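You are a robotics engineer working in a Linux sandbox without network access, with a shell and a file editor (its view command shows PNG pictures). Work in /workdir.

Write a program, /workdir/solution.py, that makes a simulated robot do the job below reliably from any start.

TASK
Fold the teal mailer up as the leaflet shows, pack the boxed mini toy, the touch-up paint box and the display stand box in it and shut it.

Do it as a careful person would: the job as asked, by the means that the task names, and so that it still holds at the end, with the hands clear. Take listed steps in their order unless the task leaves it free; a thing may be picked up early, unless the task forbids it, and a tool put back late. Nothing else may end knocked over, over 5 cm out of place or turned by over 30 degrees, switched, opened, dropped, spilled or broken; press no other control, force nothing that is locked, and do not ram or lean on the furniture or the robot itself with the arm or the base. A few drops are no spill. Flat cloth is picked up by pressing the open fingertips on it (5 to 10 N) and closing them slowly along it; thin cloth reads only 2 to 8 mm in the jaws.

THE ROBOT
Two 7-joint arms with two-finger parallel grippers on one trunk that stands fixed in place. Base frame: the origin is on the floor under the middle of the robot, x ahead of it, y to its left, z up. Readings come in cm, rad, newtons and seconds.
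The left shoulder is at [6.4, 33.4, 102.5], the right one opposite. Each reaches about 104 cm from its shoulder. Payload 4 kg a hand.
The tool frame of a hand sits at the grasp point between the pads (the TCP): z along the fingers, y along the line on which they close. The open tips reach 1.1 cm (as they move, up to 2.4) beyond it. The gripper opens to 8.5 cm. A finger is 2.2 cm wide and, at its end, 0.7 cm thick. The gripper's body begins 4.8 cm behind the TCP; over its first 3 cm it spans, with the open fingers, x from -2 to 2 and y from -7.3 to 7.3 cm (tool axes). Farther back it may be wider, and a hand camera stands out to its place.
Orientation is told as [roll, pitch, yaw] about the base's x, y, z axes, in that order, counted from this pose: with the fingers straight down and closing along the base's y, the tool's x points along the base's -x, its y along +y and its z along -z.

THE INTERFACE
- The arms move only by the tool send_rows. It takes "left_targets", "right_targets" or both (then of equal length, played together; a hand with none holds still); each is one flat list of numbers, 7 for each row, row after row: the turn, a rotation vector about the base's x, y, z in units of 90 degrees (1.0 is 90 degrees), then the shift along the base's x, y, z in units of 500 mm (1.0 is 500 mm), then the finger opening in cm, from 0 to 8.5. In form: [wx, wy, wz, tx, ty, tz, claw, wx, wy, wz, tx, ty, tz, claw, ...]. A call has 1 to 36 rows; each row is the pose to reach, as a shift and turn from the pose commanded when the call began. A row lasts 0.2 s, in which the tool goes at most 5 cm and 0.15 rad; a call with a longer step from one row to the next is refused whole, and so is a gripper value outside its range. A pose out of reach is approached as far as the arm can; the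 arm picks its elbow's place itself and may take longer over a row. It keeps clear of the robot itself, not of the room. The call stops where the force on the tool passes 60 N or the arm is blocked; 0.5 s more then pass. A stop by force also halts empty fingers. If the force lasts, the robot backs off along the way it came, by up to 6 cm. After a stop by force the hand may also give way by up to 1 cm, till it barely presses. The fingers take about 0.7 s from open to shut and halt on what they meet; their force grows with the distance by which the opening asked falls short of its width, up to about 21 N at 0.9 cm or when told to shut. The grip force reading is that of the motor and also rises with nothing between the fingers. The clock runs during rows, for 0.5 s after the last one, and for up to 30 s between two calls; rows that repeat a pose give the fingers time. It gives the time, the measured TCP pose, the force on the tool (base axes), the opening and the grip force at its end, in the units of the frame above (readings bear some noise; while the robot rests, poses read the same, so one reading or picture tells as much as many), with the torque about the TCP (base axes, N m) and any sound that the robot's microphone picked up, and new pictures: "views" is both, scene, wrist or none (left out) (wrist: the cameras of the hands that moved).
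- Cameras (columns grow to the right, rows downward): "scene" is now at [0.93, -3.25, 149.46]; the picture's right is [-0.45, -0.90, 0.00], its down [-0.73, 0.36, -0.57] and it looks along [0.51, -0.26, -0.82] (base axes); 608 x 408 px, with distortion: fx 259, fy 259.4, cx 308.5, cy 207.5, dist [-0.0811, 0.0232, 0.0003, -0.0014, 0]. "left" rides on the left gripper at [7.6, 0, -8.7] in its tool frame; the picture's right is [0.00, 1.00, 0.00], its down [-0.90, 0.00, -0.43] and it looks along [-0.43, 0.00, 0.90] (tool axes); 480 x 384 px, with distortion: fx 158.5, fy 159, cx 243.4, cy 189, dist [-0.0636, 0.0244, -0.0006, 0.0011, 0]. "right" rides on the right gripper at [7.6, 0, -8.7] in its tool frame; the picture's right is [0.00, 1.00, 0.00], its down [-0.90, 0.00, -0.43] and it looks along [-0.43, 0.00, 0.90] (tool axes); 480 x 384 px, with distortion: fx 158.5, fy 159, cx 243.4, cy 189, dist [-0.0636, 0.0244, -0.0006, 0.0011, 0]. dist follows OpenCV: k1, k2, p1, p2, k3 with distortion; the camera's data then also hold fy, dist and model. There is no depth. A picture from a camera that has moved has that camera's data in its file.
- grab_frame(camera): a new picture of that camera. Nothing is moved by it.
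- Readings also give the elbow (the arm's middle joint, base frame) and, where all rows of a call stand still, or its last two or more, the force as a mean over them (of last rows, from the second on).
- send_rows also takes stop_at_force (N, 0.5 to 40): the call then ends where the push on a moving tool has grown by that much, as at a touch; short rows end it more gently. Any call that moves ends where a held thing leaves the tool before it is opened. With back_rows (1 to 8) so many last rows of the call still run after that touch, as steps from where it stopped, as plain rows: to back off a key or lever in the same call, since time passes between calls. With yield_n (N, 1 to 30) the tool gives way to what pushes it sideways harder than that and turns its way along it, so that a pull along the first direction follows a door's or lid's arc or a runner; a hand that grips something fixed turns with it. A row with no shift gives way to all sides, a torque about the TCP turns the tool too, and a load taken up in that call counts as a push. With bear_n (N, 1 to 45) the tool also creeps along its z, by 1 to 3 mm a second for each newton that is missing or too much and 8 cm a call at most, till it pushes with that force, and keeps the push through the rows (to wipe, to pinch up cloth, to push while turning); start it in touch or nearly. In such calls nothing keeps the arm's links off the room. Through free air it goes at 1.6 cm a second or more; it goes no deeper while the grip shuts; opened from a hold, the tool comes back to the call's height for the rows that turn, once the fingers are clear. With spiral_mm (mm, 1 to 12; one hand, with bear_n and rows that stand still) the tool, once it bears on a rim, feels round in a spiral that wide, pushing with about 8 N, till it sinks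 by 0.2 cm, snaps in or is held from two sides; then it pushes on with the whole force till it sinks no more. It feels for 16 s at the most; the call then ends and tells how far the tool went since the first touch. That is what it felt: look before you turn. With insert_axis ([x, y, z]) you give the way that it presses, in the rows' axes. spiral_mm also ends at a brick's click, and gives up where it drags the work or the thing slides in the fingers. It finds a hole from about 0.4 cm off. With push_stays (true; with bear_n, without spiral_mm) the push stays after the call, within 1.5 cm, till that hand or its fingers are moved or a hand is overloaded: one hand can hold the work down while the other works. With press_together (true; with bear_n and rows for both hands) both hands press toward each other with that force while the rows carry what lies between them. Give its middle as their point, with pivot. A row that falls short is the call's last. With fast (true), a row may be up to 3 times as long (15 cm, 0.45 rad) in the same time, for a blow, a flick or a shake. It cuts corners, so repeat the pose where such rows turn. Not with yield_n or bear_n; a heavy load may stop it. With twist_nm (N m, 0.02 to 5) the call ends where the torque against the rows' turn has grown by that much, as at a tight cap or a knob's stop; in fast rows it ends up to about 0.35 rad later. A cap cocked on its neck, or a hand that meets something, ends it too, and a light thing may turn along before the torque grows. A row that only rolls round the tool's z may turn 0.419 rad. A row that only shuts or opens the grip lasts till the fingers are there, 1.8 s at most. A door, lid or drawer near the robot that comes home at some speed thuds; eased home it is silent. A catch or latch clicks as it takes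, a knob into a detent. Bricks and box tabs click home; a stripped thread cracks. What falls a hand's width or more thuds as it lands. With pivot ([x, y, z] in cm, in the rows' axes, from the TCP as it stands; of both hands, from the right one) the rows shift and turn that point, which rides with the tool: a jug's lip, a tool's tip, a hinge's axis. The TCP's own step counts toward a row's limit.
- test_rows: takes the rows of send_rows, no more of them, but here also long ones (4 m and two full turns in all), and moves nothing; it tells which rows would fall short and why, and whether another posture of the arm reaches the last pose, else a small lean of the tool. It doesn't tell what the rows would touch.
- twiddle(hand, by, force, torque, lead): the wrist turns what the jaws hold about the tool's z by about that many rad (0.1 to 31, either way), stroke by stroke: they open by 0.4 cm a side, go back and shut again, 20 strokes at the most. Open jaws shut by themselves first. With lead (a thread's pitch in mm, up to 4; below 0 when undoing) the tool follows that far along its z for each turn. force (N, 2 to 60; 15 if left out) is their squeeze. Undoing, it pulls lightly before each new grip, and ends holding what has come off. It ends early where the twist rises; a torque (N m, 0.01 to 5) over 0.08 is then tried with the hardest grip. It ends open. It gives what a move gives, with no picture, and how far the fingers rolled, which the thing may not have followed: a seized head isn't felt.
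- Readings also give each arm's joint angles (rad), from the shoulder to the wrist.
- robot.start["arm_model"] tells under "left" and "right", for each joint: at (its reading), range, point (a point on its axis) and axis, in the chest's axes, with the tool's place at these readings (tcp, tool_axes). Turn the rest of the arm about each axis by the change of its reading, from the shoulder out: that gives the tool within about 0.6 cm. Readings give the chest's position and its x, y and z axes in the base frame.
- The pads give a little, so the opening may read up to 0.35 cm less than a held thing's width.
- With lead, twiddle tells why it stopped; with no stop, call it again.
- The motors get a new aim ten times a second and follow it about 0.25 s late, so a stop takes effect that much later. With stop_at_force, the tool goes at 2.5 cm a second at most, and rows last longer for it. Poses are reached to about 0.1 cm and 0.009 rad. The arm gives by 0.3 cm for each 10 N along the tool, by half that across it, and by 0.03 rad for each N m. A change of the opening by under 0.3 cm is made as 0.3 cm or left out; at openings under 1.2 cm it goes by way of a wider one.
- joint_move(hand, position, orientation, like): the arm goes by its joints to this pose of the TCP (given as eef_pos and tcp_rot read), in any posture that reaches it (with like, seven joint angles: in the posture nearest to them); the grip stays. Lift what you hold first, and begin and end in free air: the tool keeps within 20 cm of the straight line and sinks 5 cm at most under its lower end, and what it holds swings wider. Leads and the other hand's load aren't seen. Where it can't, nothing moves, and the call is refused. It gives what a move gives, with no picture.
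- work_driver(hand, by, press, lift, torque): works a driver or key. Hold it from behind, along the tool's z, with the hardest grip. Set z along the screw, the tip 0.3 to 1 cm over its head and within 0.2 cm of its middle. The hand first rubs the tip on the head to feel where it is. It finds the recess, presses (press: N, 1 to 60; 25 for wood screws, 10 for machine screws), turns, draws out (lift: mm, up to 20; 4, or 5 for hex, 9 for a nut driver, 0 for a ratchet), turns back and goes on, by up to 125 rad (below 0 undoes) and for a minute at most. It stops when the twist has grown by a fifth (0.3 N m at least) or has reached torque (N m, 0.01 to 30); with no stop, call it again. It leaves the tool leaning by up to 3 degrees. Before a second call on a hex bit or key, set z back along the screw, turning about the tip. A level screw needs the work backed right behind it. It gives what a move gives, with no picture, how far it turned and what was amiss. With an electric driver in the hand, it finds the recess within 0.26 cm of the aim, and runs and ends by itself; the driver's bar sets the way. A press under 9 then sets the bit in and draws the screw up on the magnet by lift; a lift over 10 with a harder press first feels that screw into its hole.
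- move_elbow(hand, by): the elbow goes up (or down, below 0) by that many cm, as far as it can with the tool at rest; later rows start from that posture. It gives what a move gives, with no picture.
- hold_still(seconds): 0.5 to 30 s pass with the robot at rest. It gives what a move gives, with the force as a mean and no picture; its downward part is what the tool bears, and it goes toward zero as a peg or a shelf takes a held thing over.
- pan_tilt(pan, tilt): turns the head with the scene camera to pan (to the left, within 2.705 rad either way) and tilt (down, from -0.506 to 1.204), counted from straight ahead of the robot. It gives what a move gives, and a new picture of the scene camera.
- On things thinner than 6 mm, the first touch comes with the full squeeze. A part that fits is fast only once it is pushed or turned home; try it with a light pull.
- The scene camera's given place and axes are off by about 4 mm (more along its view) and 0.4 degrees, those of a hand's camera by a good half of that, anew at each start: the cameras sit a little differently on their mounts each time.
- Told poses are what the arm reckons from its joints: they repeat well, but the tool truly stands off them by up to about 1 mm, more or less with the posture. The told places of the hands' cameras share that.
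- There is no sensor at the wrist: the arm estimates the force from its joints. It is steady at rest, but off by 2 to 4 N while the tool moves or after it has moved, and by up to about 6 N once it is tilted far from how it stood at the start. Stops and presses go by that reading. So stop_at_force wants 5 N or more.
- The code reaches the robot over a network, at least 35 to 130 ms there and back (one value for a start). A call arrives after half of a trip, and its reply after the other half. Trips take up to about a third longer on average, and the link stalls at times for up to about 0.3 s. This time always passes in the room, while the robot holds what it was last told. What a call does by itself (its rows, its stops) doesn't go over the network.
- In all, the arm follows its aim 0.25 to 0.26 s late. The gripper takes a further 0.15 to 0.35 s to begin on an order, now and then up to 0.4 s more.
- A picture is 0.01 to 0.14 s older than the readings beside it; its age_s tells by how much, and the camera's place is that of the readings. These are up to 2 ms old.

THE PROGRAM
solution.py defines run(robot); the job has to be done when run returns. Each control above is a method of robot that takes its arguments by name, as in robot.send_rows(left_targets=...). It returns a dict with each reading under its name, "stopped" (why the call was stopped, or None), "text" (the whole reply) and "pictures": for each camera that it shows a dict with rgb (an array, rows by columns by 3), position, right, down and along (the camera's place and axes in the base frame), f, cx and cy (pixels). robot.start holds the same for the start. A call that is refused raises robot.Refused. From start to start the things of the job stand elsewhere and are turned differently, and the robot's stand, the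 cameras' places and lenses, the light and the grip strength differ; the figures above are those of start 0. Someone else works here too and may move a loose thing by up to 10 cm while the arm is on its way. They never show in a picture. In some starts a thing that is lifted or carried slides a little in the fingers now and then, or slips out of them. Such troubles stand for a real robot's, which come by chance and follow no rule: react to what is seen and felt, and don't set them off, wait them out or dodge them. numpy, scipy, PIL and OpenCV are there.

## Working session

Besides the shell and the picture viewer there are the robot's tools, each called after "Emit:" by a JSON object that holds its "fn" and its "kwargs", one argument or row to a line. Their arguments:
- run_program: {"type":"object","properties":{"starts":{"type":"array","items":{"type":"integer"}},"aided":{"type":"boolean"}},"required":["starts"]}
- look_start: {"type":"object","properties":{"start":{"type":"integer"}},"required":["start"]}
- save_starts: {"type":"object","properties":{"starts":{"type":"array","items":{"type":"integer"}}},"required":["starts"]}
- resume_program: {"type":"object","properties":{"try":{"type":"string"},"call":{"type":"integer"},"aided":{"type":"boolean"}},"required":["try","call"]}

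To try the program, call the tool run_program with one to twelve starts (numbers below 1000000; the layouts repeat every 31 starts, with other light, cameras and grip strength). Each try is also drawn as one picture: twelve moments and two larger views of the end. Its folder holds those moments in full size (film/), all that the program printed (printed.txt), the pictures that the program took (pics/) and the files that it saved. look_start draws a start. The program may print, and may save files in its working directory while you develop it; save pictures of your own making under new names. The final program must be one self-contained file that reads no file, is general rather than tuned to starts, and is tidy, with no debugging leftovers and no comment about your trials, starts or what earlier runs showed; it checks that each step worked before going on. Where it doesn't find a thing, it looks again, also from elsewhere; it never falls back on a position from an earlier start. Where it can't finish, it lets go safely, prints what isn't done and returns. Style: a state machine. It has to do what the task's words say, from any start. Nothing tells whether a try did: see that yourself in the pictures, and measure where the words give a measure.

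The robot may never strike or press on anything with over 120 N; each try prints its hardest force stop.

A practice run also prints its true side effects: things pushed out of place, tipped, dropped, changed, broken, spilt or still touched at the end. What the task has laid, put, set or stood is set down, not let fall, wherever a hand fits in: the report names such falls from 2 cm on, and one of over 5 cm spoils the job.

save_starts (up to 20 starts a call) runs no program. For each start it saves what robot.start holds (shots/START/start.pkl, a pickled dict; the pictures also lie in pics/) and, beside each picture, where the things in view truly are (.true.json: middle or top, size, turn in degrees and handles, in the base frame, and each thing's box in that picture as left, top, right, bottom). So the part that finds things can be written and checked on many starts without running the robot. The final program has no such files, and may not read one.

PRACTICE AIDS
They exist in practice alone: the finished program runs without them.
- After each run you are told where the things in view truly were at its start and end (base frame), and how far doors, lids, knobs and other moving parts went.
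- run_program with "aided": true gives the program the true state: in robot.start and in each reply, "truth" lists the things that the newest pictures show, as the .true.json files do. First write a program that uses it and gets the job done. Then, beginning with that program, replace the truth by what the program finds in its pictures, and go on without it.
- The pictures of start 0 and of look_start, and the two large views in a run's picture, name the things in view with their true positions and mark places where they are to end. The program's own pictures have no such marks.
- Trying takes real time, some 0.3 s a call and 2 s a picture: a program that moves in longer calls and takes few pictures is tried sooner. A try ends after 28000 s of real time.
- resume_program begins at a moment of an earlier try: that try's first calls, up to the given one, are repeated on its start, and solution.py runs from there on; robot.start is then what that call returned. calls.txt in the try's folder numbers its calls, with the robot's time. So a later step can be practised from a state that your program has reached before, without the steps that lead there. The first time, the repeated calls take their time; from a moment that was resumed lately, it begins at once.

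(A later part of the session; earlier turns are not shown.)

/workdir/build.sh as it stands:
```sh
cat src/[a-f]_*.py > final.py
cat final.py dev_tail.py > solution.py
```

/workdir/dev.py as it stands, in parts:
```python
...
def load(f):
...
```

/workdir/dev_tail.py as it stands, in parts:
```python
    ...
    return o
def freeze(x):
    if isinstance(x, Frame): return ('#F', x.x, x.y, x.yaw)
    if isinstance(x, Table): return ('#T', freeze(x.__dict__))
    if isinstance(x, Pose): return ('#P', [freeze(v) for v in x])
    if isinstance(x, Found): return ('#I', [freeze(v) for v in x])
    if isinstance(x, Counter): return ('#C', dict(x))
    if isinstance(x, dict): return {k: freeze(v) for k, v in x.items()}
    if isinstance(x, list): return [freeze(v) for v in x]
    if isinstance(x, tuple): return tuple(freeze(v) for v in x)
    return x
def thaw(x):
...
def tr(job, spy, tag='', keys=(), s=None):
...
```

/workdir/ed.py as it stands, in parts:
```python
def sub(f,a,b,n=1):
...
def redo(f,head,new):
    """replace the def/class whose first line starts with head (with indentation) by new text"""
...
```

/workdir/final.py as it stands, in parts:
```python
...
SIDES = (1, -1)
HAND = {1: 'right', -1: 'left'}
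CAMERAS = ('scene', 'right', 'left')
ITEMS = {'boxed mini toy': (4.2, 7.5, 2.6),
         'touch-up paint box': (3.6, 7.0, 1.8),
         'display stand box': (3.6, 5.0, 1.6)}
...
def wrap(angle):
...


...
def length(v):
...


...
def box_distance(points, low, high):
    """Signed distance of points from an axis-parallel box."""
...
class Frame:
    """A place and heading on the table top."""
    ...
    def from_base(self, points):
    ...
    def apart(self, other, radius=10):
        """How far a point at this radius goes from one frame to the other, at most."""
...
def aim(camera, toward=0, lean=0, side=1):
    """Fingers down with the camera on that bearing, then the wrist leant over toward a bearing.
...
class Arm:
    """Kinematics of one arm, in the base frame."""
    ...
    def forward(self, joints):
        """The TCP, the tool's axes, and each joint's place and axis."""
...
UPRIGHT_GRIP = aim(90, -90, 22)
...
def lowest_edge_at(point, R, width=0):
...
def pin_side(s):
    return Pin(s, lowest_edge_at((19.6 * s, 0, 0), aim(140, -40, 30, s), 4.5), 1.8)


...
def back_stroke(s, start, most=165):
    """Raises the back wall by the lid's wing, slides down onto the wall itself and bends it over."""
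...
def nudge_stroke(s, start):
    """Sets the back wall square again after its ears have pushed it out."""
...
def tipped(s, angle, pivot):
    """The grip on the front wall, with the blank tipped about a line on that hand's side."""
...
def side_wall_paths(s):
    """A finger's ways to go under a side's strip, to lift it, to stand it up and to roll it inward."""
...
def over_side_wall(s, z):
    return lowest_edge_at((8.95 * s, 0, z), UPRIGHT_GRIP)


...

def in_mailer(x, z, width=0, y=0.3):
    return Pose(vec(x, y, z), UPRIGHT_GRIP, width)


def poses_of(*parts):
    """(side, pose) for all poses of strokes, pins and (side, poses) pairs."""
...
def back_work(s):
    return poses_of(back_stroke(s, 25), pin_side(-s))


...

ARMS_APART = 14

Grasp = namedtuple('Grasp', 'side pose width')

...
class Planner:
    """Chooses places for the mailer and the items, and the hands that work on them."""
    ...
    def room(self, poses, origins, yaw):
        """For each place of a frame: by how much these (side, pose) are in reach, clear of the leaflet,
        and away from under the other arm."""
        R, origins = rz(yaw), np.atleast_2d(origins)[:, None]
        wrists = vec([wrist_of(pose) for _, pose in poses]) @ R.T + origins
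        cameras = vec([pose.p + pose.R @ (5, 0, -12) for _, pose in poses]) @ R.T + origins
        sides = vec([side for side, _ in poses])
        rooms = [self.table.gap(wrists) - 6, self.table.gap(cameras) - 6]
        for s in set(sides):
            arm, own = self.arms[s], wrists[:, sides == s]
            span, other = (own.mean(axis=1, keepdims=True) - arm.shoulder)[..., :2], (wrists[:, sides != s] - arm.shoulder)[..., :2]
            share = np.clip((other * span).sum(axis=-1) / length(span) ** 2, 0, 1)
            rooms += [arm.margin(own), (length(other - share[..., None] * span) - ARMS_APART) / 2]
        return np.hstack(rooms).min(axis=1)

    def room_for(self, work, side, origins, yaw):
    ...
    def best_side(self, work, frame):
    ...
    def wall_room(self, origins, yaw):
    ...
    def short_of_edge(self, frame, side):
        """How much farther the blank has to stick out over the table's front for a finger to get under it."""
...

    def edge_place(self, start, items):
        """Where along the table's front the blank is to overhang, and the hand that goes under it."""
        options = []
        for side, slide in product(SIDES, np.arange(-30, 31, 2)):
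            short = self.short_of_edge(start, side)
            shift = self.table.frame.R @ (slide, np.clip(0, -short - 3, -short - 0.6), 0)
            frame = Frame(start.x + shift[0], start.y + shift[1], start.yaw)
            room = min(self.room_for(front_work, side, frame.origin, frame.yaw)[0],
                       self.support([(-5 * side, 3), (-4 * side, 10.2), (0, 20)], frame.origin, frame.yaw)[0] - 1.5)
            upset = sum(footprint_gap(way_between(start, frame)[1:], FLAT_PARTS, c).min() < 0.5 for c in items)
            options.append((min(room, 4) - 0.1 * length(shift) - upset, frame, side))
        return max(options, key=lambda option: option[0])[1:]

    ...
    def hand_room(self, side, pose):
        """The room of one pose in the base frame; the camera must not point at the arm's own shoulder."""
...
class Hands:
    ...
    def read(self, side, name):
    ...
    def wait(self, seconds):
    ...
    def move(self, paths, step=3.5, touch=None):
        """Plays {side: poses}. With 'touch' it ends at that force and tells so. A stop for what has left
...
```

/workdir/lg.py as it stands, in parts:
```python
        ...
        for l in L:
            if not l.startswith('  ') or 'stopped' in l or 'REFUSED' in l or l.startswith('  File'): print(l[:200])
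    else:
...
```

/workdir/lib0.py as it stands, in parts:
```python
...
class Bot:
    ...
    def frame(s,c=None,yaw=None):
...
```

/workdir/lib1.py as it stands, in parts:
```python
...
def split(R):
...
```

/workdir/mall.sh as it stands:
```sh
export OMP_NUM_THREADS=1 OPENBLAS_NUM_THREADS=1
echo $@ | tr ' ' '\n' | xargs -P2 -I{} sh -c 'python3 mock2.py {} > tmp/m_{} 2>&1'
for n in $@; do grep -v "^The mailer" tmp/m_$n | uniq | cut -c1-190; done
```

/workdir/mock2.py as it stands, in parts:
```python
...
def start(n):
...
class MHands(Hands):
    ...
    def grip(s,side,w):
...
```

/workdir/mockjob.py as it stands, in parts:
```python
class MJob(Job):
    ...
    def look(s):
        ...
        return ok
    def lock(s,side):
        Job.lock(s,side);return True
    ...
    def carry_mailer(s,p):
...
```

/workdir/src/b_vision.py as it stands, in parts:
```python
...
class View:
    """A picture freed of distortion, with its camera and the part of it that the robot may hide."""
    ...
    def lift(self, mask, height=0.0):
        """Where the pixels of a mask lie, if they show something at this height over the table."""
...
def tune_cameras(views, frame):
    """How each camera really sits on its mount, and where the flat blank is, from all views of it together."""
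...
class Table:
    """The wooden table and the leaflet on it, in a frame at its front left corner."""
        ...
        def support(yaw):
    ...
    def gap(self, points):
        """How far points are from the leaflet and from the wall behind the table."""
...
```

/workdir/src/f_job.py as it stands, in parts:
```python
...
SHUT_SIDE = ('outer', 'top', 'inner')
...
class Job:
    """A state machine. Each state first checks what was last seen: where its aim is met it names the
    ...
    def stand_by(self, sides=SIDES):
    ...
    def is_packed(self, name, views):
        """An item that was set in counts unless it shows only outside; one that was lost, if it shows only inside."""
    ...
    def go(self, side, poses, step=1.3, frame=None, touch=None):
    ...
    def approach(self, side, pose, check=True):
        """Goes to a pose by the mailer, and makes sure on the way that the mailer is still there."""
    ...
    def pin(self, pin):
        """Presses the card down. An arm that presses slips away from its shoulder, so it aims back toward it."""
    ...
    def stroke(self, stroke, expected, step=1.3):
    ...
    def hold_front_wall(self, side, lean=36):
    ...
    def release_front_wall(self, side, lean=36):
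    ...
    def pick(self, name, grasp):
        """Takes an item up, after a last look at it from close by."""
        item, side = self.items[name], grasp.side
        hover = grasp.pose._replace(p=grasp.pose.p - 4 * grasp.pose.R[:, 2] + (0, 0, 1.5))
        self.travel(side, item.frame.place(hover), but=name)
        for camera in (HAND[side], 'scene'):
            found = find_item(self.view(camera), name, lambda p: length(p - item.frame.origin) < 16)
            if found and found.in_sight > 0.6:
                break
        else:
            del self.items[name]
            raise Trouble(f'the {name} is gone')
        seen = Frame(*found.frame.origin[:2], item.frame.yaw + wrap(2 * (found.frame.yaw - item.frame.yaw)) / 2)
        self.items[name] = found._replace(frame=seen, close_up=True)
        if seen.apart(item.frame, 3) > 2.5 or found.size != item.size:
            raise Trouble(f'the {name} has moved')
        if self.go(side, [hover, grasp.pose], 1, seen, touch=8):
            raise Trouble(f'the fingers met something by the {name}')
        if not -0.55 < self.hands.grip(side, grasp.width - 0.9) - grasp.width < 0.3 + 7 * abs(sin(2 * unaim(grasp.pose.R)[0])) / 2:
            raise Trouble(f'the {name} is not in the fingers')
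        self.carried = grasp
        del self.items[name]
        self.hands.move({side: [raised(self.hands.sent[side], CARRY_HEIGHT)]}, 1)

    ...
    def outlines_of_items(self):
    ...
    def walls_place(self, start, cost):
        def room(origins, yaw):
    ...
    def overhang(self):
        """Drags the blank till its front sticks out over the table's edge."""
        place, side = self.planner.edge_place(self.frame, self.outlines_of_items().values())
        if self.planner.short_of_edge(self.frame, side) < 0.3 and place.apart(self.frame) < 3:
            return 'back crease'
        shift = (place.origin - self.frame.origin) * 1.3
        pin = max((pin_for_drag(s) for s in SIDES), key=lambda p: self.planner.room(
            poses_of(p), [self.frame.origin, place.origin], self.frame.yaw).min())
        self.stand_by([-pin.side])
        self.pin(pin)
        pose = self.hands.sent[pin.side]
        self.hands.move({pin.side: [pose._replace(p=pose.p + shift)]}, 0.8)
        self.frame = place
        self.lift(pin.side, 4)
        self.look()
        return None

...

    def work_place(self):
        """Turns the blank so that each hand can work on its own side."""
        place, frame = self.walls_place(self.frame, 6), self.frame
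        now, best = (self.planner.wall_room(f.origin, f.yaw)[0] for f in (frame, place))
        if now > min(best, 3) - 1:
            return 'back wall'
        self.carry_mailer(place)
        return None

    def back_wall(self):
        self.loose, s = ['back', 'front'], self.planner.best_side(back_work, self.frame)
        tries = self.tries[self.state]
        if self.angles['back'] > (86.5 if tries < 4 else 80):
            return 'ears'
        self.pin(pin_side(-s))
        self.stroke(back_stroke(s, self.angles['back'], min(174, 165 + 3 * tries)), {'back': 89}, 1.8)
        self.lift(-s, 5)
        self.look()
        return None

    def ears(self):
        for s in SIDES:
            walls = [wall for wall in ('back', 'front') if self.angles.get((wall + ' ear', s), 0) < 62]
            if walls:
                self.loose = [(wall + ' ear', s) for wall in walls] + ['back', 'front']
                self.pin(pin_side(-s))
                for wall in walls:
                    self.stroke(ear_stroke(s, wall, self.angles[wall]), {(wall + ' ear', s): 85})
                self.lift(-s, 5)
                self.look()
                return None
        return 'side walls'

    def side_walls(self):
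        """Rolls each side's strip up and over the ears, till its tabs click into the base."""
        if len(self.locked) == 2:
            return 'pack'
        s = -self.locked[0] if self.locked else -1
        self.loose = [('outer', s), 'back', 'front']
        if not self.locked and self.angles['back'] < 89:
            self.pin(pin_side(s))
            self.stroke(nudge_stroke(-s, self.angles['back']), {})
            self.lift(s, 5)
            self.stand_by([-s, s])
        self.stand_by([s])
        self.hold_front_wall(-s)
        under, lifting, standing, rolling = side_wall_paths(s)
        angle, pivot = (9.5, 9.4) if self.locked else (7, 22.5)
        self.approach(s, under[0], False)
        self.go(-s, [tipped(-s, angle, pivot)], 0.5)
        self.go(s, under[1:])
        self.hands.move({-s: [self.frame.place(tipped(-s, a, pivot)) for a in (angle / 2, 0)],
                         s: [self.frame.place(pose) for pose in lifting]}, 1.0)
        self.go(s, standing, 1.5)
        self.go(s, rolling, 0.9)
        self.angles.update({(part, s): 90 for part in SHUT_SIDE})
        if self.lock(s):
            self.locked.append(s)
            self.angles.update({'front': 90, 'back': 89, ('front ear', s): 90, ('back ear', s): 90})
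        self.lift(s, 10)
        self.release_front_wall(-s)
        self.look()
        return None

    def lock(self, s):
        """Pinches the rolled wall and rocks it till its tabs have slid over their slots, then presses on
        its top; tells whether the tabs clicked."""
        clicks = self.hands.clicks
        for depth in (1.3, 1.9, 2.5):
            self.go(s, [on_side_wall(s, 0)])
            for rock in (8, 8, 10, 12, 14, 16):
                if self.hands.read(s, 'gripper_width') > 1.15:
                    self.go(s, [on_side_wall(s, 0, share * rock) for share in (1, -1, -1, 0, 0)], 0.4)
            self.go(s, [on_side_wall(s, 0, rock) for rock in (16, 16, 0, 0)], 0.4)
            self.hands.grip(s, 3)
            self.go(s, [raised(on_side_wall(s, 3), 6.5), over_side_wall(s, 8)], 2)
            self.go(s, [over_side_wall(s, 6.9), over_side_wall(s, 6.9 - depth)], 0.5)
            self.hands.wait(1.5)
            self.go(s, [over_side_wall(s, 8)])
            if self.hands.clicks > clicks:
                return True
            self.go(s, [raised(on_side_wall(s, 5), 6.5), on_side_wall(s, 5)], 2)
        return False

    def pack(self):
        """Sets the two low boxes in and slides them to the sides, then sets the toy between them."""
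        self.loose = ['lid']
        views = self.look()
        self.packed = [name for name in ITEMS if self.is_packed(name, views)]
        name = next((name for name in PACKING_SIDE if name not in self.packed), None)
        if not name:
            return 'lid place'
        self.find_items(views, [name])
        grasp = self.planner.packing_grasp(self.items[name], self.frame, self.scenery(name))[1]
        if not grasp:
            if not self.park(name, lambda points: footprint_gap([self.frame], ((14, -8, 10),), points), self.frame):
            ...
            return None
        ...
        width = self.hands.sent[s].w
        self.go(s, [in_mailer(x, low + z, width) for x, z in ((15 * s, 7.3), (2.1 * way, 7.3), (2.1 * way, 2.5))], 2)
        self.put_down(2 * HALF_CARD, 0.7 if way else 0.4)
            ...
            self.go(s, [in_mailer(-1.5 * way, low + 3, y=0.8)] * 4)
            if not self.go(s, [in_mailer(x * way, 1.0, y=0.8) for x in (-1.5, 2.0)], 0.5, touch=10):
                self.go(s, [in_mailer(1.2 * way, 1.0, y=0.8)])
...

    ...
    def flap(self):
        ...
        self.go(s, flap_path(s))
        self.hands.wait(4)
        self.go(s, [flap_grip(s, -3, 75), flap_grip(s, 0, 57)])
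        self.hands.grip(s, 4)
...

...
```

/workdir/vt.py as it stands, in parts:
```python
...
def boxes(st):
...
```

View /workdir/tmp/a.png

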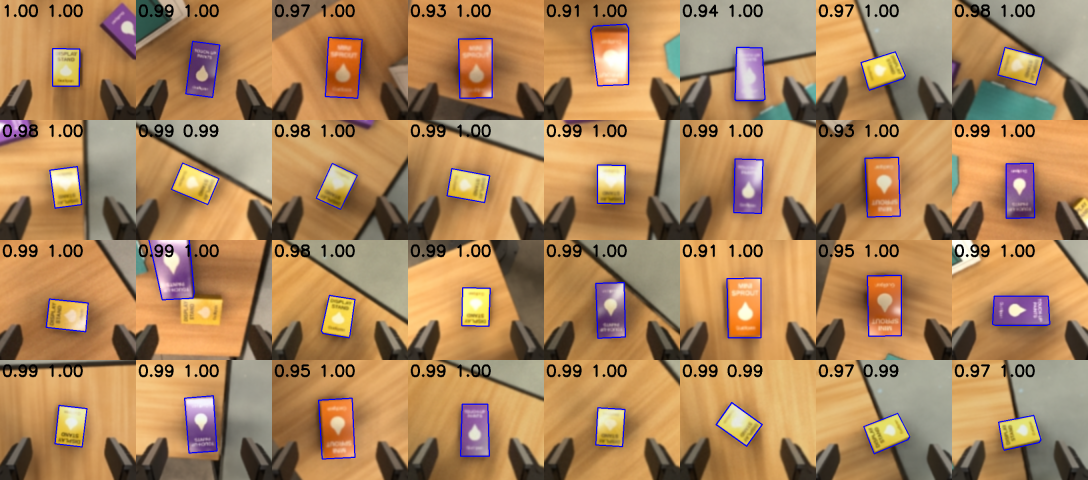

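```bash
cd /workdir && python3 - <<'E'
from ed import *
sub('lg.py',"if not l.startswith('  ') or 'stopped' in l or","if not l.startswith('  ') or ('stopped' in l and not re.search(r'>lift .*held thing',l)) or")
sub('lg.py',"print(l[:200])","print(re.sub(r' err\\[-?0.[0-2] -?0.[0-2]\\] -?0.\\d| fit0.9\\d| [fb]e[RL]=0/-\\d+| t[RL]=90/8\\d|; the commanded.*| t\\d+(?= M)','',l)[:170])")
E
python3 lg.py 044_start0,044_start2,044_start3
```

```text
# runs/044_start0
== survey 0-9 M(60.0 -27.0 -29) mini[-0.4 -0.2]-0 paint[0.6 -0.3]1 stand[0.2 -0.0]-69
== clear the way 9-25 M(60.1 -26.9 -29) paint[0.6 -0.3]0 stand[0.2 -0.0]-16 mini[-0.3 -0.1]-1
== clear the way 25-40 M(60.1 -27.0 -29) stand[0.1 0.1]-5 mini[-0.2 -0.1]0 paint[0.2 -0.1]4
== clear the way 40-53 M(60.1 -27.0 -29) mini[-0.3 -0.1]-1 paint[0.2 -0.1]2 stand[0.0 0.2]16
== clear the way 53-66 M(60.1 -27.0 -29) mini[-0.3 -0.1]-1 paint[0.2 -0.1]4 stand[0.1 0.1]-4
== overhang 66-77 M(56.6 -30.5 -27)
== overhang 77-87 M(55.9 -31.4 -27)
== back crease 87-104 M(55.9 -31.5 -27) back=30/30
== front wall 104-118 M(55.9 -31.5 -26) front=88/84 back=29/29
== work place 118-135 M(52.5 -16.9 -76) front=86/84 back=29/29
== back wall 135-150 M(52.4 -16.8 -76) front=86/84 back=89/88 wL=0/11
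== ears 150-169 M(52.8 -16.8 -75) front=76/74 back=80/79 feR=96/87 beR=88/82 wL=0/11
== ears 169-188 M(52.7 -16.8 -75) front=78/75 back=80/79 feL=87/85 beL=90/82 wL=0/11
== side walls 188-227 M(52.7 -16.7 -75) front=93/90 back=88/88 oL=92/90 iL=90/99 wL=0/11
== side walls 227-257 M(52.6 -16.7 -75) front=94/90 back=89/89 oR=90/90 iL=90/99 wL=0/11
!! pack 262 Trouble('the display stand box has moved')
== pack 257-262 M(52.6 -16.7 -75) lid=0/1 iL=90/99 wL=0/11 mini[-0.4 -0.1]-4 paint[0.4 0.2]0 stand[-0.5 -0.9]23
== pack 269-281 M(52.6 -16.6 -75) lid=0/1 wL=0/11 mini[-0.4 -0.1]-2 paint[0.3 0.1]0 stand[-0.1 0.0]-0
!! pack 287 Trouble('the display stand box has moved')
== pack 281-287 M(52.6 -16.6 -75) lid=0/1 iL=90/99 wL=0/11 mini[-0.4 -0.1]-2 paint[0.3 0.1]2 stand[-0.3 -0.9]-80
!! pack 299 Trouble('the display stand box has moved')
== pack 294-299 M(52.6 -16.6 -75) lid=0/1 iL=90/99 wL=0/11 mini[-0.4 -0.1]-4 paint[0.3 0.1]1 stand[-0.0 -0.0]0
== pack 306-324 M(52.6 -16.6 -75) lid=-0/1 wL=0/11 mini[-0.4 -0.1]-4 paint[0.3 0.2]1 stand@[4.7 2.0 1.1]10
== pack 324-343 M(52.7 -16.6 -75) lid=0/1 wL=0/11 mini[-0.4 -0.1]-4 stand@[4.7 2.0 1.1]10 paint@[-5.2 0.4 1.2]-3
== pack 343-359 M(52.6 -16.6 -75) lid=-0/1 iL=90/99 wL=0/11 paint@[-5.5 0.4 1.2]-4 stand@[4.6 2.0 1.1]10 mini@[-0.1 0.1 1.6]0
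== pack 359-363 M(52.6 -16.6 -75) lid=0/1 iL=90/99 wL=0/11 mini@[-0.1 0.1 1.6]0 paint@[-5.5 0.4 1.2]-4 stand@[4.6 2.0 1.1]10
== wings 363-378 M(52.6 -16.6 -75) lid=0/-1 wR=77/83 iL=90/99 wL=0/11
== wings 378-393 M(52.7 -16.6 -75) lid=0/-1 iL=90/99 wL=90/83
== flap 393-412 M(52.7 -16.5 -75) err[-0.2 -0.0] -1.2 fit0.86 lid=2/0 flap=45/51 iL=90/99
== shut 412-432 M(52.2 -17.0 -77) lid=90/90 flap=90/90
real 1654 s
# runs/044_start2
== survey 0-8 M(58.3 -6.7 -52) mini[-0.2 -0.0]-3 paint[0.4 0.0]-1 stand[0.5 -0.0]-5
  15 clear_the_way>park>put_down r6 p[-26.9 -11.0 1.5] F[-3 2 2] w3.52 stopped in row 6 (right hand): the force on the tool changed by as much as was asked
== clear the way 8-21 M(58.4 -6.6 -52) mini[-0.2 -0.1]-0 paint[0.4 0.0]-1 stand[0.2 -0.1]3
== overhang 21-32 M(57.7 -14.3 -47)
== overhang 32-42 M(57.2 -15.1 -46)
== back crease 42-59 M(56.9 -15.0 -46) back=29/30
== front wall 59-73 M(57.1 -14.9 -45) front=87/84 back=29/29
== work place 73-93 M(52.1 -4.4 -72) front=82/79 back=29/29
== work place 93-106 M(53.4 -4.1 -77) front=86/84 back=28/28
== back wall 106-121 M(53.3 -4.2 -76) front=82 back=91/90
== ears 121-140 M(53.4 -4.1 -76) front=79/76 back=81/80 feR=100/86 beR=91/82
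== ears 140-159 M(53.4 -4.1 -76) front=80/76 back=82 feR=100/86 beR=91/82 feL=86/88 beL=94/82
== side walls 159-196 M(53.2 -4.1 -75) front=93/90 back=89/88 feR=100/86 beR=91/82 oL=92/90
== side walls 196-238 M(53.4 -4.8 -74) front=94/90 back=90/88 feR=100/86 beR=91/82 oR=-0/0 tR=90/1 iR=90/1
== side walls 238-264 M(53.3 -4.6 -73) front=93/90 back=90/89 oR=90/90
== pack 264-282 M(53.2 -4.6 -73) lid=-0/0 mini[-0.2 -0.0]-1 paint[0.4 0.0]-1 stand@[4.9 0.5 1.1]4
== pack 282-301 M(53.2 -4.7 -73) lid=-0/0 mini[-0.3 -0.1]-0 stand@[4.9 0.4 1.1]4 paint@[-4.7 2.0 1.2]-11
== pack 301-317 M(53.2 -4.5 -73) lid=-0/0 paint@[-5.1 2.1 1.2]-13 stand@[4.9 0.4 1.1]4 mini@[-0.1 0.7 1.6]0
== pack 317-321 M(53.3 -4.5 -73) lid=-0/0 mini@[-0.1 0.7 1.6]0 paint@[-5.1 2.1 1.2]-13 stand@[4.9 0.4 1.1]4
== wings 321-336 M(53.3 -4.4 -71) err[-0.0 0.1] 1.6 lid=-2/-1 wR=85/82
== wings 336-351 M(53.2 -4.3 -70) lid=-2/-1 wL=92/84
== flap 351-370 M(53.2 -4.2 -70) lid=-0/0 flap=49/52
== shut 370-388 M(53.0 -4.3 -70) lid=90/91 flap=90/89
real 1654 s
# runs/044_start3
== survey 0-8 M(55.8 -9.2 -52) mini[0.1 -0.1]-1 paint[0.1 0.0]-0 stand[0.4 -0.1]3
== clear the way 8-26 M(55.9 -9.2 -52) paint[0.1 0.0]-0 stand[0.5 -0.0]-1 mini[-0.0 -0.0]-2
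== clear the way 26-39 M(55.9 -9.2 -52) stand[0.4 -0.0]4 mini[-0.1 -0.0]-3 paint[0.5 -0.2]-4
== overhang 39-50 M(55.7 -12.8 -50)
== back crease 50-67 M(55.4 -12.7 -50) back=30/30
== front wall 67-81 M(55.7 -12.7 -49) front=87/84 back=29/30
== work place 81-94 M(53.9 -3.8 -73) front=86/84 back=30/30
== back wall 94-109 M(53.7 -4.0 -72) err[0.0 0.4] 0.2 front=84/84 back=88/86
== ears 109-128 M(54.0 -3.7 -71) front=77/75 back=78/77 feR=105/87 beR=93/82
== ears 128-147 M(53.9 -3.8 -71) front=77 back=80/78 feR=105/87 beR=93/82 feL=89/85 beL=90/83
== side walls 147-185 M(53.9 -3.7 -70) front=92/90 back=90/88 feR=105/87 oL=89/90 iL=90/99
== side walls 185-212 M(54.1 -3.6 -69) err[0.1 0.3] 1.1 front=92/90 back=91/89 oR=92/90 iL=90/99
== pack 212-230 M(54.1 -3.6 -69) err[0.1 0.3] 1.0 lid=0/1 mini[0.1 0.0]-2 paint[0.3 -0.5]-5 stand@[5.0 0.9 1.1]8
== pack 230-249 M(54.1 -3.6 -69) err[0.2 0.2] 1.1 lid=0/1 mini[0.1 0.0]-1 stand@[5.1 0.9 1.1]8 paint@[-4.9 1.1 1.2]-2
== pack 249-265 M(54.1 -3.6 -69) err[0.2 0.2] 1.1 lid=0/1 iL=90/99 paint@[-5.1 1.2 1.2]-3 stand@[5.1 0.9 1.1]8 mini@[0.2 0.3 1.6]1
== pack 265-269 M(54.1 -3.6 -69) err[0.2 0.3] 1.1 lid=1/1 iL=90/99 mini@[0.2 0.3 1.6]1 paint@[-5.1 1.2 1.2]-3 stand@[5.1 0.9 1.1]8
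== wings 269-284 M(54.3 -3.4 -68) err[0.1 0.3] 1.1 lid=-2/-1 wR=83/83 iL=90/99
== wings 284-299 M(54.6 -3.3 -67) err[0.1 0.3] 1.1 lid=-2/-1 iL=90/99 wL=94/84
== flap 299-318 M(54.6 -3.2 -66) lid=-2/-0 flap=51/52 iL=90/99 wL=94/84
   REFUSED shut>approach>travel>make_way>unwind it found no way there; nothing moved
   REFUSED shut>look>stand_by>travel>make_way>unwind it found no way there; nothing moved
== shut 318-338 M(54.6 -3.1 -66) lid=90/90 flap=90/90 iL=90/99
real 1536 s
```

```bash
cd /workdir && python3 lg.py 044_start2 196 216 | cut -c1-140 | grep -v "^=="; python3 lg.py 044_start2 238 252 | cut -c1-140 | grep -v "^=="; cat mock2.py | cut -c1-220
```

```text
# runs/044_start2
  197 hold_front_wall>go l15 p[-3.7 -6.0 11.5] F[1 -1 -2] w4.47
  199 hold_front_wall>go l3 p[-3.8 -6.0 8.5] F[2 -1 -3] w4.47
  200 hold_front_wall l6 p[-3.7 -6.2 4.0] F[2 0 -3] w0.28
  201 hold_front_wall>grip l5 p[-3.7 -6.2 4.0] F[2 0 -4] w0.28
  202 go r17 p[25.9 -0.1 2.0] F[-1 1 1] w0.00
  203  l3 p[-4.4 -6.3 4.9] F[3 0 -2] w0.28
  204  r4 p[21.2 -0.2 1.8] F[-2 3 2] w0.00
  205  r4 p[20.1 -0.1 4.4] F[-3 1 3] w0.00 l4 p[-3.7 -6.1 4.8] F[-2 -0 12] w0.33
  206  r11 p[9.7 -0.1 11.5] F[-3 2 3] w0.00
  207  r22 p[8.9 -0.1 2.0] F[-4 2 2] w1.45
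  208 lock r1 p[9.2 -0.1 2.0] F[2 3 2] w0.35
  209 lock r12 p[9.3 -0.1 2.0] F[3 1 4] w0.35
  210 lock>grip r6 p[8.9 -0.1 2.0] F[-4 3 2] w3.00
  211 lock r6 p[8.9 0.9 8.4] F[-3 2 3] w0.00
  212 lock r6 p[8.9 0.9 6.1] F[-2 1 2] w0.00
  213 lock>wait r0 p[8.9 0.9 6.0] F[-2 1 2] w0.00 l0 p[-3.6 -6.1 4.8] F[-0 1 11] w0.33
  214 lock r2 p[8.9 0.9 8.5] F[-0 1 0] w0.00
  215 lock r7 p[8.9 -0.1 2.0] F[-2 2 1] w4.95
  216 lock r3 p[9.3 -0.2 2.0] F[1 2 2] w0.35
# runs/044_start2
  239 hold_front_wall>go l15 p[-3.7 -5.9 11.5] F[2 0 -3] w4.53
  241 hold_front_wall>go l3 p[-3.8 -6.0 8.5] F[0 1 -3] w4.53
  242 hold_front_wall l6 p[-3.7 -6.2 4.1] F[2 1 -1] w0.28
  243 hold_front_wall>grip l5 p[-3.7 -6.2 4.0] F[2 1 -1] w0.28
  244 go r17 p[25.9 -0.0 2.1] F[-3 1 1] w0.00
  245  l3 p[-4.5 -6.3 4.9] F[4 2 -2] w0.28
  246  r4 p[21.2 -0.1 1.9] F[-2 0 2] w0.00
  247  r4 p[20.1 -0.1 4.4] F[-1 -2 1] w0.00 l4 p[-3.7 -6.2 4.1] F[0 2 0] w0.28
  248  r11 p[9.8 -0.0 11.5] F[-3 1 3] w0.00
  249  r22 p[8.3 -0.1 2.3] F[-10 -1 8] w2.45
  250 lock r1 p[8.4 -0.1 2.3] F[-10 -1 8] w2.45
  251 lock r13 p[8.8 -0.0 2.2] F[-3 1 7] w0.93
  252 lock r12 p[8.9 -0.1 2.0] F[-4 5 1] w0.95 heard: click, click
# offline kinematic run of the job with ideal vision/physics:  python3 mock2.py 0 1 2 ...
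import sys,pickle,json,time,glob,numpy as np
np.set_printoptions(suppress=True,linewidth=200,precision=1)
for f in sorted(glob.glob('src/[a-f]_*.py')): exec(compile(open(f).read(),f,'exec'))
def start(n):
    st=pickle.load(open(f'shots/{n}/start.pkl','rb'));T={}
    for c in['scene','left','right']:
        for t in json.load(open(f'shots/{n}/pics/000_{c}.true.json'))['things']: T[t['name']]=t
    return st,T
quiet=print
class Robot:
    class Refused(Exception): pass
    def __init__(s,n):
        s.start,s.T=start(n);s.s=dict(s.start,text='');s.arm={h:Arm(s.start,h) for h in HAND.values()};s.n=0;s.rows=0;s.warn={}
        s.cmd={h:(vec(s.start[h+'_eef_pos']),tool_axes(s.start[h+'_tcp_rot'])) for h in s.arm}
    def hand(s,h):
        p,R=s.cmd[h];w=min(8.5,s.s[h+'_gripper_width']);return Pose(p+R[:,2]*tip_length(w),R,w)
    def tell(s,kind,val):
        import traceback
        who='>'.join(x.name for x in traceback.extract_stack()[:-2] if x.name not in('run','<module>','go','move','main','grip') and x.filename!='mockjob.py')[:60]
        k=(who,kind);s.warn[k]=min(s.warn.get(k,99),val)
    def send_rows(s,**k):
        s.n+=1;c0=dict(s.cmd);rows={h:vec(k[h+'_targets']).reshape(-1,7) for h in s.arm if h+'_targets' in k}
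        import traceback
        free=any(x.name in('travel','make_way') for x in traceback.extract_stack());job=s.job
        sc=job.scenery(getattr(job,'picking',None)) if free and job.frame else None
        for h,r in rows.items():
            d=np.diff(np.vstack([np.zeros(7),r]),axis=0)
            if length(d[:,3:6]).max()*50>5: s.tell('STEP',0)
        for i in range(len(next(iter(rows.values())))):
            s.rows+=1
            for h,r in rows.items():
                p,R=c0[h];x=r[i];s.cmd[h]=p+x[3:6]*50,Rotation.from_rotvec(x[:3]*np.pi/2).as_matrix()@R;s.s[h+'_gripper_width']=x[6]
                q,e=s.arm[h].inverse(s.hand(h),s.s[h+'_joint angles']);s.s[h+'_joint angles']=q
                s.s[h+'_eef_pos']=s.cmd[h][0];s.s[h+'_tcp_rot']=Rotation.from_matrix(s.cmd[h][1]@READING_AXES).as_euler('xyz')
                if e>6e-3: s.tell(h[0]+' ik',-e*30)
                for j in(0,2,4,6):
                    if abs(q[j])>3.03: s.tell(h[0]+f' j{j+1}',3.05-abs(q[j]))
                if job.table:
                    g=job.table.gap(hand_points(s.hand(h))).min()
                    if g<.5: s.tell(h[0]+' leaflet',g)
                    g=job.table.gap(s.arm[h].links(q)).min()-5.5
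                    if g<.5: s.tell(h[0]+' arm-leaflet',g)
                if sc is not None:
                    g=hand_gap(s.hand(h),sc)
                    if g<.15: s.tell(h[0]+' scenery',g)
            l,r=s.hand('left'),s.hand('right');a,b=(s.arm[h].links(s.s[h+'_joint angles']) for h in('left','right'))
            g=min(hand_gap(l,hand_points(r).reshape(-1,3)),hand_gap(l,b)-5.5,hand_gap(r,a)-5.5,length(a[:,None]-b).min()-11)
            if g<1: s.tell('hands',g)
        return dict(s.s)
    def __getattr__(s,n): return lambda **k: dict(s.s)
class MHands(Hands):
    def unwind(s,side,pose):
        h=HAND[side];s.robot.job.note.append('U'+h[0]);s.readings[h+'_joint angles']=s.robot.s[h+'_joint angles']=s.arms[side].inverse(s.robot.hand(h),s.arms[side].inverse(s.robot.hand(h),EASY_POSTURE)[0])[0]
    def force(s,side): return vec(0,0,20)
    def grip(s,side,w):
        Hands.grip(s,side,w);return w+.9 if w>1 else .3
    def read(s,side,name):
        v=Hands.read(s,side,name);return v+.9 if name=='gripper_width' and s.robot.job.carried else v
exec(compile(open('mockjob.py').read(),'mockjob.py','exec'))
def main(n):
    r=Robot(n);j=r.job=MJob(r);j.hands=MHands(r);t0=time.time();j.note=[]
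    j.run();print(n,f'calls {r.n} rows {r.rows} cpu {time.time()-t0:.0f}s',*j.note)
    for kind in sorted({k[1] for k in r.warn}):
        w=sorted((v,k[0]) for k,v in r.warn.items() if k[1]==kind);print('     ',kind,'; '.join('%s %.1f'%(b,a) for a,b in w[:2]),f'+{len(w)-2}'*(len(w)>2))
    return j
if __name__=='__main__':
    for n in sys.argv[1:]: main(int(n))
```

```bash
cd /workdir && cat > t.py <<'E'
from rv import *
for r in ('044_start0','044_start1','044_start2','044_start3','044_start4','044_start5'):
    st=pickle.load(open(f'shots/{r[9:]}/start.pkl','rb'));J=pickle.load(open(f'runs/{r}/joints.pkl','rb'));A={h:Arm(st,h) for h in HAND.values()}
    W=[(n,h,A[h].forward(q)[2][5]) for n,h,q in J];w=sorted(W,key=lambda e:e[2][0])
    print(r,[(n,h[0],np.round(p).tolist()) for n,h,p in w[:3]])
    if r[-1] in '15': print([(n,h[0],np.round(p).tolist(),round(float(length(p-A[h].shoulder)),1)) for n,h,p in W if n in ((185,) if r[-1]=='1' else (12,60))],[np.round(q,2) for n,h,q in J if n in ((185,) if r[-1]=='1' else (12,60))])
c=pickle.load(open('runs/044_start5/ckpt.pkl','rb'))
exec(open('dev_tail.py').read().split('def freeze')[1].split('def tr(')[0].join(['def freeze','']))
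for n in (32,43,55):
    j=thaw(c[n]['job']);P=Planner({s:Arm(st,HAND[s]) for s in SIDES},j['table']);f=j['frame'];e,s=P.edge_place(f,[]);t=j['table']
    print(n,t.frame.from_base(f.origin),wrap(f.yaw-t.frame.yaw),'->',t.frame.from_base(e.origin),s,[ (round(P.short_of_edge(f,s),1),P.room_for(front_work,s,f.origin,f.yaw), P.support([(-5 * s, 3), (-4 * s, 10.2), (0, 20)], f.origin, f.yaw)) for s in SIDES],t.width)
c=pickle.load(open('runs/044_start1/ckpt.pkl','rb'));st=pickle.load(open(f'shots/1/start.pkl','rb'))
for n in (112,146,180):
    j=thaw(c[n]['job']);P=Planner({s:Arm(st,HAND[s]) for s in SIDES},j['table']);f=j['frame'];print(n,P.wall_room(f.origin,f.yaw),[P.room_for(back_work,s,f.origin,f.yaw) for s in SIDES],P.room(poses_of(nudge_stroke(1,77)),f.origin,f.yaw))
E
python3 t.py
```

```text
044_start0 [(406, 'l', [23.0, -4.0, 113.0]), (402, 'l', [24.0, -4.0, 95.0]), (403, 'l', [24.0, -4.0, 95.0])]
044_start1 [(92, 'l', [29.0, 11.0, 100.0]), (89, 'l', [29.0, 12.0, 100.0]), (259, 'l', [29.0, 31.0, 115.0])]
[(185, 'r', [76.0, -20.0, 119.0], 73.5)] [array([ 0.18,  1.32, -0.03,  0.04, -0.49,  1.81,  1.58])]
044_start2 [(15, 'r', [10.0, -1.0, 98.0]), (14, 'r', [10.0, -1.0, 101.0]), (16, 'r', [10.0, -1.0, 97.0])]
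044_start3 [(312, 'l', [23.0, 5.0, 113.0]), (309, 'l', [25.0, 6.0, 95.0]), (308, 'l', [25.0, 6.0, 95.0])]
044_start4 [(69, 'r', [29.0, -53.0, 117.0]), (29, 'r', [29.0, -53.0, 117.0]), (55, 'r', [29.0, -53.0, 117.0])]
044_start5 [(131, 'r', [1.0, -4.0, 111.0]), (132, 'r', [1.0, -4.0, 117.0]), (112, 'r', [1.0, -5.0, 110.0])]
[(12, 'r', [79.0, -41.0, 99.0], 73.3), (60, 'r', [4.0, -6.0, 103.0], 27.7)] [array([-0.1 ,  1.61,  0.16,  0.04, -0.92,  1.06,  1.17]), array([ 1.23,  0.8 , -0.55,  2.42, -1.57, -0.83, -0.01])]
32 [32.39 15.81  0.  ] -39.54231791660328 -> [30.39  2.82  0.  ] -1 [(np.float64(6.0), array([0.35]), array([20.41])), (np.float64(12.4), array([4.12]), array([14.94]))] 65.52937276522712
43 [31.49  3.36  0.  ] -45.225806306898164 -> [5.49 6.39 0.  ] 1 [(np.float64(-6.0), array([-10.97]), array([9.02])), (np.float64(1.1), array([2.37]), array([1.92]))] 65.52937276522712
55 [4.72 8.81 0.  ] -42.53689036125536 -> [4.72 8.81 0.  ] 1 [(np.float64(-0.8), array([2.28]), array([3.07])), (np.float64(6.0), array([3.73]), array([7.64]))] 65.52937276522712
112 [3.25] [array([-7.31]), array([3.25])] [-0.04]
146 [-1.8] [array([-13.39]), array([1.8])] [-6.07]
180 [-1.89] [array([-13.45]), array([1.83])] [-6.13]
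```

```bash
cd /workdir && python3 - <<'E'
from ed import *
sub('d',"ARMS_APART = 14\n","ARMS_APART = 14\nTRUNK = (-30, -24), (13, 24)\n")
sub('d',"rooms = [self.table.gap(wrists) - 6, self.table.gap(cameras) - 6]","rooms = [self.table.gap(wrists) - 6, self.table.gap(cameras) - 6, box_distance(wrists[..., :2], *TRUNK)]")
sub('d',"def edge_place(self, start, items):","def edge_place(self, start, items, enough=4):")
sub('d',"self.support([(-5 * side, 3), (-4 * side, 10.2), (0, 20)], frame.origin, frame.yaw)[0] - 1.5)","self.support([(-3.7 * side, 3.7), (-4 * side, 10.2), (0, 20)], frame.origin, frame.yaw)[0] - 1.2)")
sub('d',"options.append((min(room, 4) - 0.1","options.append((min(room, enough) - 0.1")
sub('f',"self.planner.edge_place(self.frame, self.outlines_of_items().values())\n        if self.planner.short","self.planner.edge_place(self.frame, self.outlines_of_items().values(),\n                                              4 if self.tries[self.state] == 1 else 1)\n        if self.planner.short")
sub('f',"        shift = (place.origin - self.frame.origin) * 1.3\n","        shift = place.origin - self.frame.origin\n        shift *= 1.3 + 0.8 / length(shift)\n")
sub('c',"aim(140, -40, 30, s), 4.5), 1.8)","aim(140, -40, 30, s), 6.5), 1.8)")
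sub('c',"lowest_edge_at((19.6 * s, 0, 0)","lowest_edge_at((19.2 * s, 0, 0)")
sub('c',"return poses_of(back_stroke(s, 25), pin_side(-s))","return poses_of(back_stroke(s, 25), nudge_stroke(s, 78), pin_side(-s))")
sub('c',"return lowest_edge_at((8.95 * s, 0, z), UPRIGHT_GRIP)","return lowest_edge_at((8.6 * s, 0, z), UPRIGHT_GRIP)")
sub('f',"""        if seen.apart(item.frame, 3) > 2.5 or found.size != item.size:
""","""        in_reach = self.planner.hand_room(side, seen.place(grasp.pose)) > -0.3
        if seen.apart(item.frame, 3) > 2.5 or found.size != item.size or not in_reach:
""")
redo('f','    def work_place(','''
    def bring_in_reach(self, enough=0.5):
        """Unless the blank has enough room, turns it so that each hand can work on its own side."""
        now = self.planner.wall_room(self.frame.origin, self.frame.yaw)[0]
        place = self.walls_place(self.frame, 6) if now < enough else self.frame
        better = self.planner.wall_room(place.origin, place.yaw)[0] > now + 1
        if better:
            self.carry_mailer(place)
        return better

    def work_place(self):
        return None if self.tries[self.state] < 4 and self.bring_in_reach(2) else 'back wall'
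''')
sub('f',"""            return 'ears'
        self.pin(pin_side(-s))
""","""            return 'ears'
        self.bring_in_reach()
        s = self.planner.best_side(back_work, self.frame)
        self.pin(pin_side(-s))
""")
sub('f',"""        self.loose, s = ['back', 'front'], self.planner.best_side(back_work, self.frame)
        tries = self.tries[self.state]
""","""        self.loose, tries = ['back', 'front'], self.tries[self.state]
""")
sub('f',"""            if walls:
                self.loose""","""            if walls:
                self.bring_in_reach()
                self.loose""")
redo('f','    def side_walls(','''
    def side_walls(self):
        """Rolls each side's strip up and over the ears, till its tabs click into the base."""
        if len(self.locked) == 2:
            return 'pack'
        s = -self.locked[0] if self.locked else -1
        self.bring_in_reach()
        if not self.locked and self.angles['back'] < 89:
            self.square_back_wall()
        self.stand_by()
        self.hold_front_wall(-s)
        self.roll(s)
        if self.hands.grip(s, 0) > 0.6:
            self.angles.update({(part, s): 90 for part in SHUT_SIDE})
            if self.lock(s):
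                self.locked.append(s)
                self.angles.update({'front': 90, 'back': 89, ('front ear', s): 90, ('back ear', s): 90})
        else:
            self.hands.grip(s, 3)
        self.loose = [(part, s) for part in SHUT_SIDE if s not in self.locked] + ['back', 'front']
        self.lift(s, 10)
        self.release_front_wall(-s)
        self.look()
        return None

    def square_back_wall(self):
        s = self.planner.best_side(back_work, self.frame)
        self.pin(pin_side(-s))
        self.stroke(nudge_stroke(s, self.angles['back']), {'back': 90})
        self.lift(-s, 5)

    def roll(self, s):
        """The hand on the front wall tips the blank, so that the other one gets under the strip and can roll it."""
        under, lifting, standing, rolling = side_wall_paths(s)
        angle, pivot = (9.5, 9.4) if self.locked else (7, 22.5)
        self.approach(s, under[0], False)
        self.go(-s, [tipped(-s, angle, pivot)], 0.5)
        self.go(s, under[1:])
        self.hands.move({-s: [self.frame.place(tipped(-s, a, pivot)) for a in (angle / 2, 0)],
                         s: [self.frame.place(pose) for pose in lifting]}, 1.0)
        self.go(s, standing, 1.5)
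        self.go(s, rolling, 0.9)
''')
sub('f',"for depth in (1.3, 1.9, 2.5):","for depth in (2.0, 2.4, 2.8):")
sub('f',"""            self.hands.wait(1.5)
            self.go(s, [over_side_wall(s, 8)])""","""            self.hands.wait(4)
            self.go(s, [over_side_wall(s, 8)])""")
sub('f',"""        self.go(s, [in_mailer(x, low + z, width) for x, z in ((15 * s, 7.3), (2.1 * way, 7.3), (2.1 * way, 2.5))], 2)""",
"""        self.go(s, [in_mailer(x, low + z, width) for x, z in ((15 * s, 7.3), (2.1 * way, 7.3), (2.1 * way, 2.5))], 2)""")
sub('c',"def in_mailer(x, z, width=0, y=0.3):","def in_mailer(x, z, width=0, y=0.1):")
sub('f',"for x in (-1.5, 2.0)], 0.5, touch=10)","for x in (-1.5, 1.9)], 0.5, touch=10)")
sub('f',"y=0.8","y=0.6",9)
sub('mock2.py',"return w+.9 if w>1 else .3","return w+.9 if w>1 else .3+.4*(s.sent[side].p[2]<76.5)")
sub('mockjob.py',"    def lock(s,side):","    def roll(s,side):\n        Job.roll(s,side)\n    def lock(s,side):")
E
sh mall.sh $(seq 0 30)
```

```text
0 calls 266 rows 2807 cpu 37s park mini park paint park stand edge(55 -32 -29)r7.1 carry(52 -17 -74)r3.7/1.4 Ur Ul
1 calls 248 rows 2355 cpu 27s park paint park stand edge(50 -3 -31)r6.9 carry(55 2 -76)r3.5/2.7
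2 calls 239 rows 2301 cpu 23s park stand edge(56 -14 -53)r4.8 carry(57 -7 -78)r3.9/1.5
3 calls 252 rows 2449 cpu 31s Ul park mini park paint edge(56 -14 -52)r5.2 carry(55 -6 -77)r3.5/2.5
4 calls 250 rows 2414 cpu 26s park stand park paint edge(50 -17 -42)r4.6 carry(54 -12 -77)r3.5/2.4 Ur
5 calls 240 rows 2360 cpu 28s park stand edge(45 -20 -84)r1.3 carry(54 -11 -79)r3.8/4.3
6 calls 263 rows 2551 cpu 30s Ul park mini park stand park paint edge(55 -23 -38)r11.1 carry(54 -12 -78)r4.7/2.2 Ur
7 calls 248 rows 2375 cpu 31s park mini park stand edge(59 -16 -62)r4.1 carry(56 -6 -77)r3.4/1.5
8 calls 250 rows 2461 cpu 29s park paint park stand edge(46 -12 -75)r2.3 carry(54 -5 -75)r3.6/2.3
9 calls 239 rows 2256 cpu 24s park stand edge(49 -9 -40)r3.3 carry(53 -6 -75)r3.0/3.2
      l scenery side_walls>roll>approach>travel -0.0 
10 calls 230 rows 2181 cpu 22s edge(50 8 -102)r4.4 carry(54 7 -102)r6.1/4.2
11 calls 257 rows 2840 cpu 39s park mini park stand edge(38 -35 -102)r-1.7 carry(46 -32 -82)r3.2/3.8 Ur Ul
      hands front_wall>stroke>approach>travel -0.1; back_crease>stroke>approach>travel -0.0 +4
      l j7 ears>stroke -0.0 
      r j7 flap -0.0 
      r leaflet clear_the_way>park>put_down 0.3 
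pack: there is no way to take the display stand box
Not done: pack, lid place, wings, flap, shut
12 calls 150 rows 1581 cpu 39s NOPARK mini NOPARK paint NOPARK stand edge(33 -52 -80)r1.9 carry(42 -37 -85)r2.2/2.2 Ur Ul NOPARK stand*
      hands work_place>bring_in_reach>carry_mailer>hold_front_wall>appro 0.4 
      l j7 ears>stroke -0.1 
13 calls 250 rows 2409 cpu 26s park paint park stand edge(53 -12 -44)r5.2 carry(55 -5 -74)r3.8/1.3
14 calls 242 rows 2421 cpu 23s park paint edge(53 -19 -49)r4.8 carry(52 -10 -74)r3.3/2.4 Ul
15 calls 249 rows 2344 cpu 22s park stand park paint edge(55 -6 -53)r4.3 carry(57 0 -78)r3.7/2.5
16 calls 248 rows 2318 cpu 23s park stand park paint edge(51 -7 -21)r10.2 carry(56 1 -76)r3.5/1.5
17 calls 256 rows 2442 cpu 26s park paint park stand edge(52 -4 -40)r5.9 carry(57 0 -75)r3.3/0.7 carry(55 2 -80)r2.6/4.3
18 calls 257 rows 2463 cpu 27s park mini park paint edge(56 -3 -26)r11.2 carry(57 7 -76)r3.6/0.9 carry(56 8 -86)r0.8/4.5
      l leaflet pack>pick -0.0 
19 calls 274 rows 2863 cpu 38s park mini park paint park stand edge(58 25 -16)r3.4 carry(49 32 -61)r-6.9/-9.2 Ul carry(55 26 -71)r-18.4/-3.5 Ul
      l arm-leaflet ears>stroke -6.9; ears>stroke>approach>travel -6.3 +4
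      l ik ears>stroke -6.3; flap -3.0 
      l j5 side_walls>stand_by>travel -0.1; pack>stand_by>travel -0.1 +2
      l leaflet ears>stroke -5.4; ears>stroke>approach>travel -5.2 +6
      r ik ears>stroke>approach>travel -21.8; ears>stroke -21.1 +2
20 calls 231 rows 2218 cpu 17s Ul edge(50 7 -81)r7.8 carry(55 5 -81)r4.1/3.9
      l j7 back_crease>stand_by>travel -0.5; front_wall>stroke>approach>travel>make_way -0.5 +4
21 calls 230 rows 2202 cpu 20s edge(50 2 -72)r5.6 carry(55 -1 -77)r4.6/3.2
22 calls 260 rows 2524 cpu 28s park mini park paint edge(54 -5 -50)r4.2 carry(56 -2 -75)r3.0/0.9 carry(55 3 -80)r2.9/3.8
23 calls 254 rows 2609 cpu 28s park stand Ul park paint edge(59 -24 -63)r4.7 carry(52 -13 -73)r3.3/1.1 Ul
24 calls 253 rows 2528 cpu 27s park paint park stand edge(54 -22 -34)r10.4 carry(53 -11 -74)r4.1/1.6 Ur Ul
25 calls 247 rows 2323 cpu 24s park stand park paint edge(55 -14 -40)r9.4 carry(54 -4 -75)r3.8/2.7
26 calls 265 rows 2748 cpu 34s park mini park paint park stand edge(52 -21 -29)r9.6 carry(54 -12 -74)r3.6/1.1 Ur Ul
27 calls 248 rows 2344 cpu 29s park stand park paint edge(56 -6 -54)r4.1 carry(55 -1 -74)r3.1/1.2
28 calls 266 rows 2508 cpu 34s park mini park stand park paint park stand edge(57 -14 -54)r4.8 carry(55 -5 -74)r3.8/1.3
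29 calls 239 rows 2247 cpu 23s park paint edge(55 -13 -49)r5.3 carry(54 -4 -74)r3.5/2.3
30 calls 239 rows 2256 cpu 25s park stand edge(48 -9 -35)r4.6 carry(54 -4 -75)r3.8/2.8
```

```bash
cd /workdir
python3 - <<'E'
import cv2,numpy as np
cv2.imwrite('tmp/a.png',np.hstack([cv2.imread(f'shots/{n}/pics/000_scene.png')[20:350,100:520] for n in (11,12,19)]))
E
cat > t.py <<'E'
from rv import *
import vt
for n in (5,11,12,19):
    st,T=vt.start(n);V=[View(st['pictures'][c],vt.boxes(st),c) for c in CAMERAS];m=T['teal mailer'];fr=Frame(*m['centre'][:2],m['yaw']);tune_cameras(V,fr);tb=Table(V[0],fr)
    print(n,'table',tb.frame.origin[:2],round(tb.frame.yaw),round(tb.width),round(tb.depth),'leaflet',round(tb.leaflet_x),round(tb.leaflet_foot),'blank',tb.frame.from_base(fr.origin)[:2],round(wrap(fr.yaw-tb.frame.yaw)),[(k.split()[-2],tb.frame.from_base(T[k]['centre'])[:2].round().tolist(),round(wrap(T[k]['yaw']-tb.frame.yaw))) for k in ITEMS],'shoulders',[tb.frame.from_base((6.4,y,0))[:2].round().tolist() for y in (33.4,-33.4)])
E
python3 t.py
```

```text
5 table [23.32 -2.06] -45 66 64 leaflet 34 49 blank [32.4  15.94] -39 [('mini', [21.0, 41.0], 31), ('paint', [62.0, 28.0], -77), ('stand', [66.0, 38.0], 94)] shoulders [[-37.0, 13.0], [10.0, -34.0]]
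11 table [30.66 -7.98] -90 66 62 leaflet 32 48 blank [38.82 14.14] -12 [('mini', [19.0, 33.0], -29), ('paint', [62.0, 24.0], -42), ('stand', [58.0, 48.0], -65)] shoulders [[-41.0, -24.0], [25.0, -24.0]]
12 table [ 25.07 -12.89] -90 66 62 leaflet 33 48 blank [37.31 11.83] 10 [('mini', [15.0, 38.0], -125), ('paint', [58.0, 32.0], -153), ('stand', [59.0, 47.0], -108)] shoulders [[-46.0, -19.0], [21.0, -19.0]]
19 table [23.28 15.24] 0 65 59 leaflet 32 49 blank [28.42 16.06] -16 [('mini', [16.0, 38.0], -16), ('paint', [56.0, 25.0], 104), ('stand', [59.0, 48.0], -123)] shoulders [[-17.0, 18.0], [-17.0, -49.0]]
```

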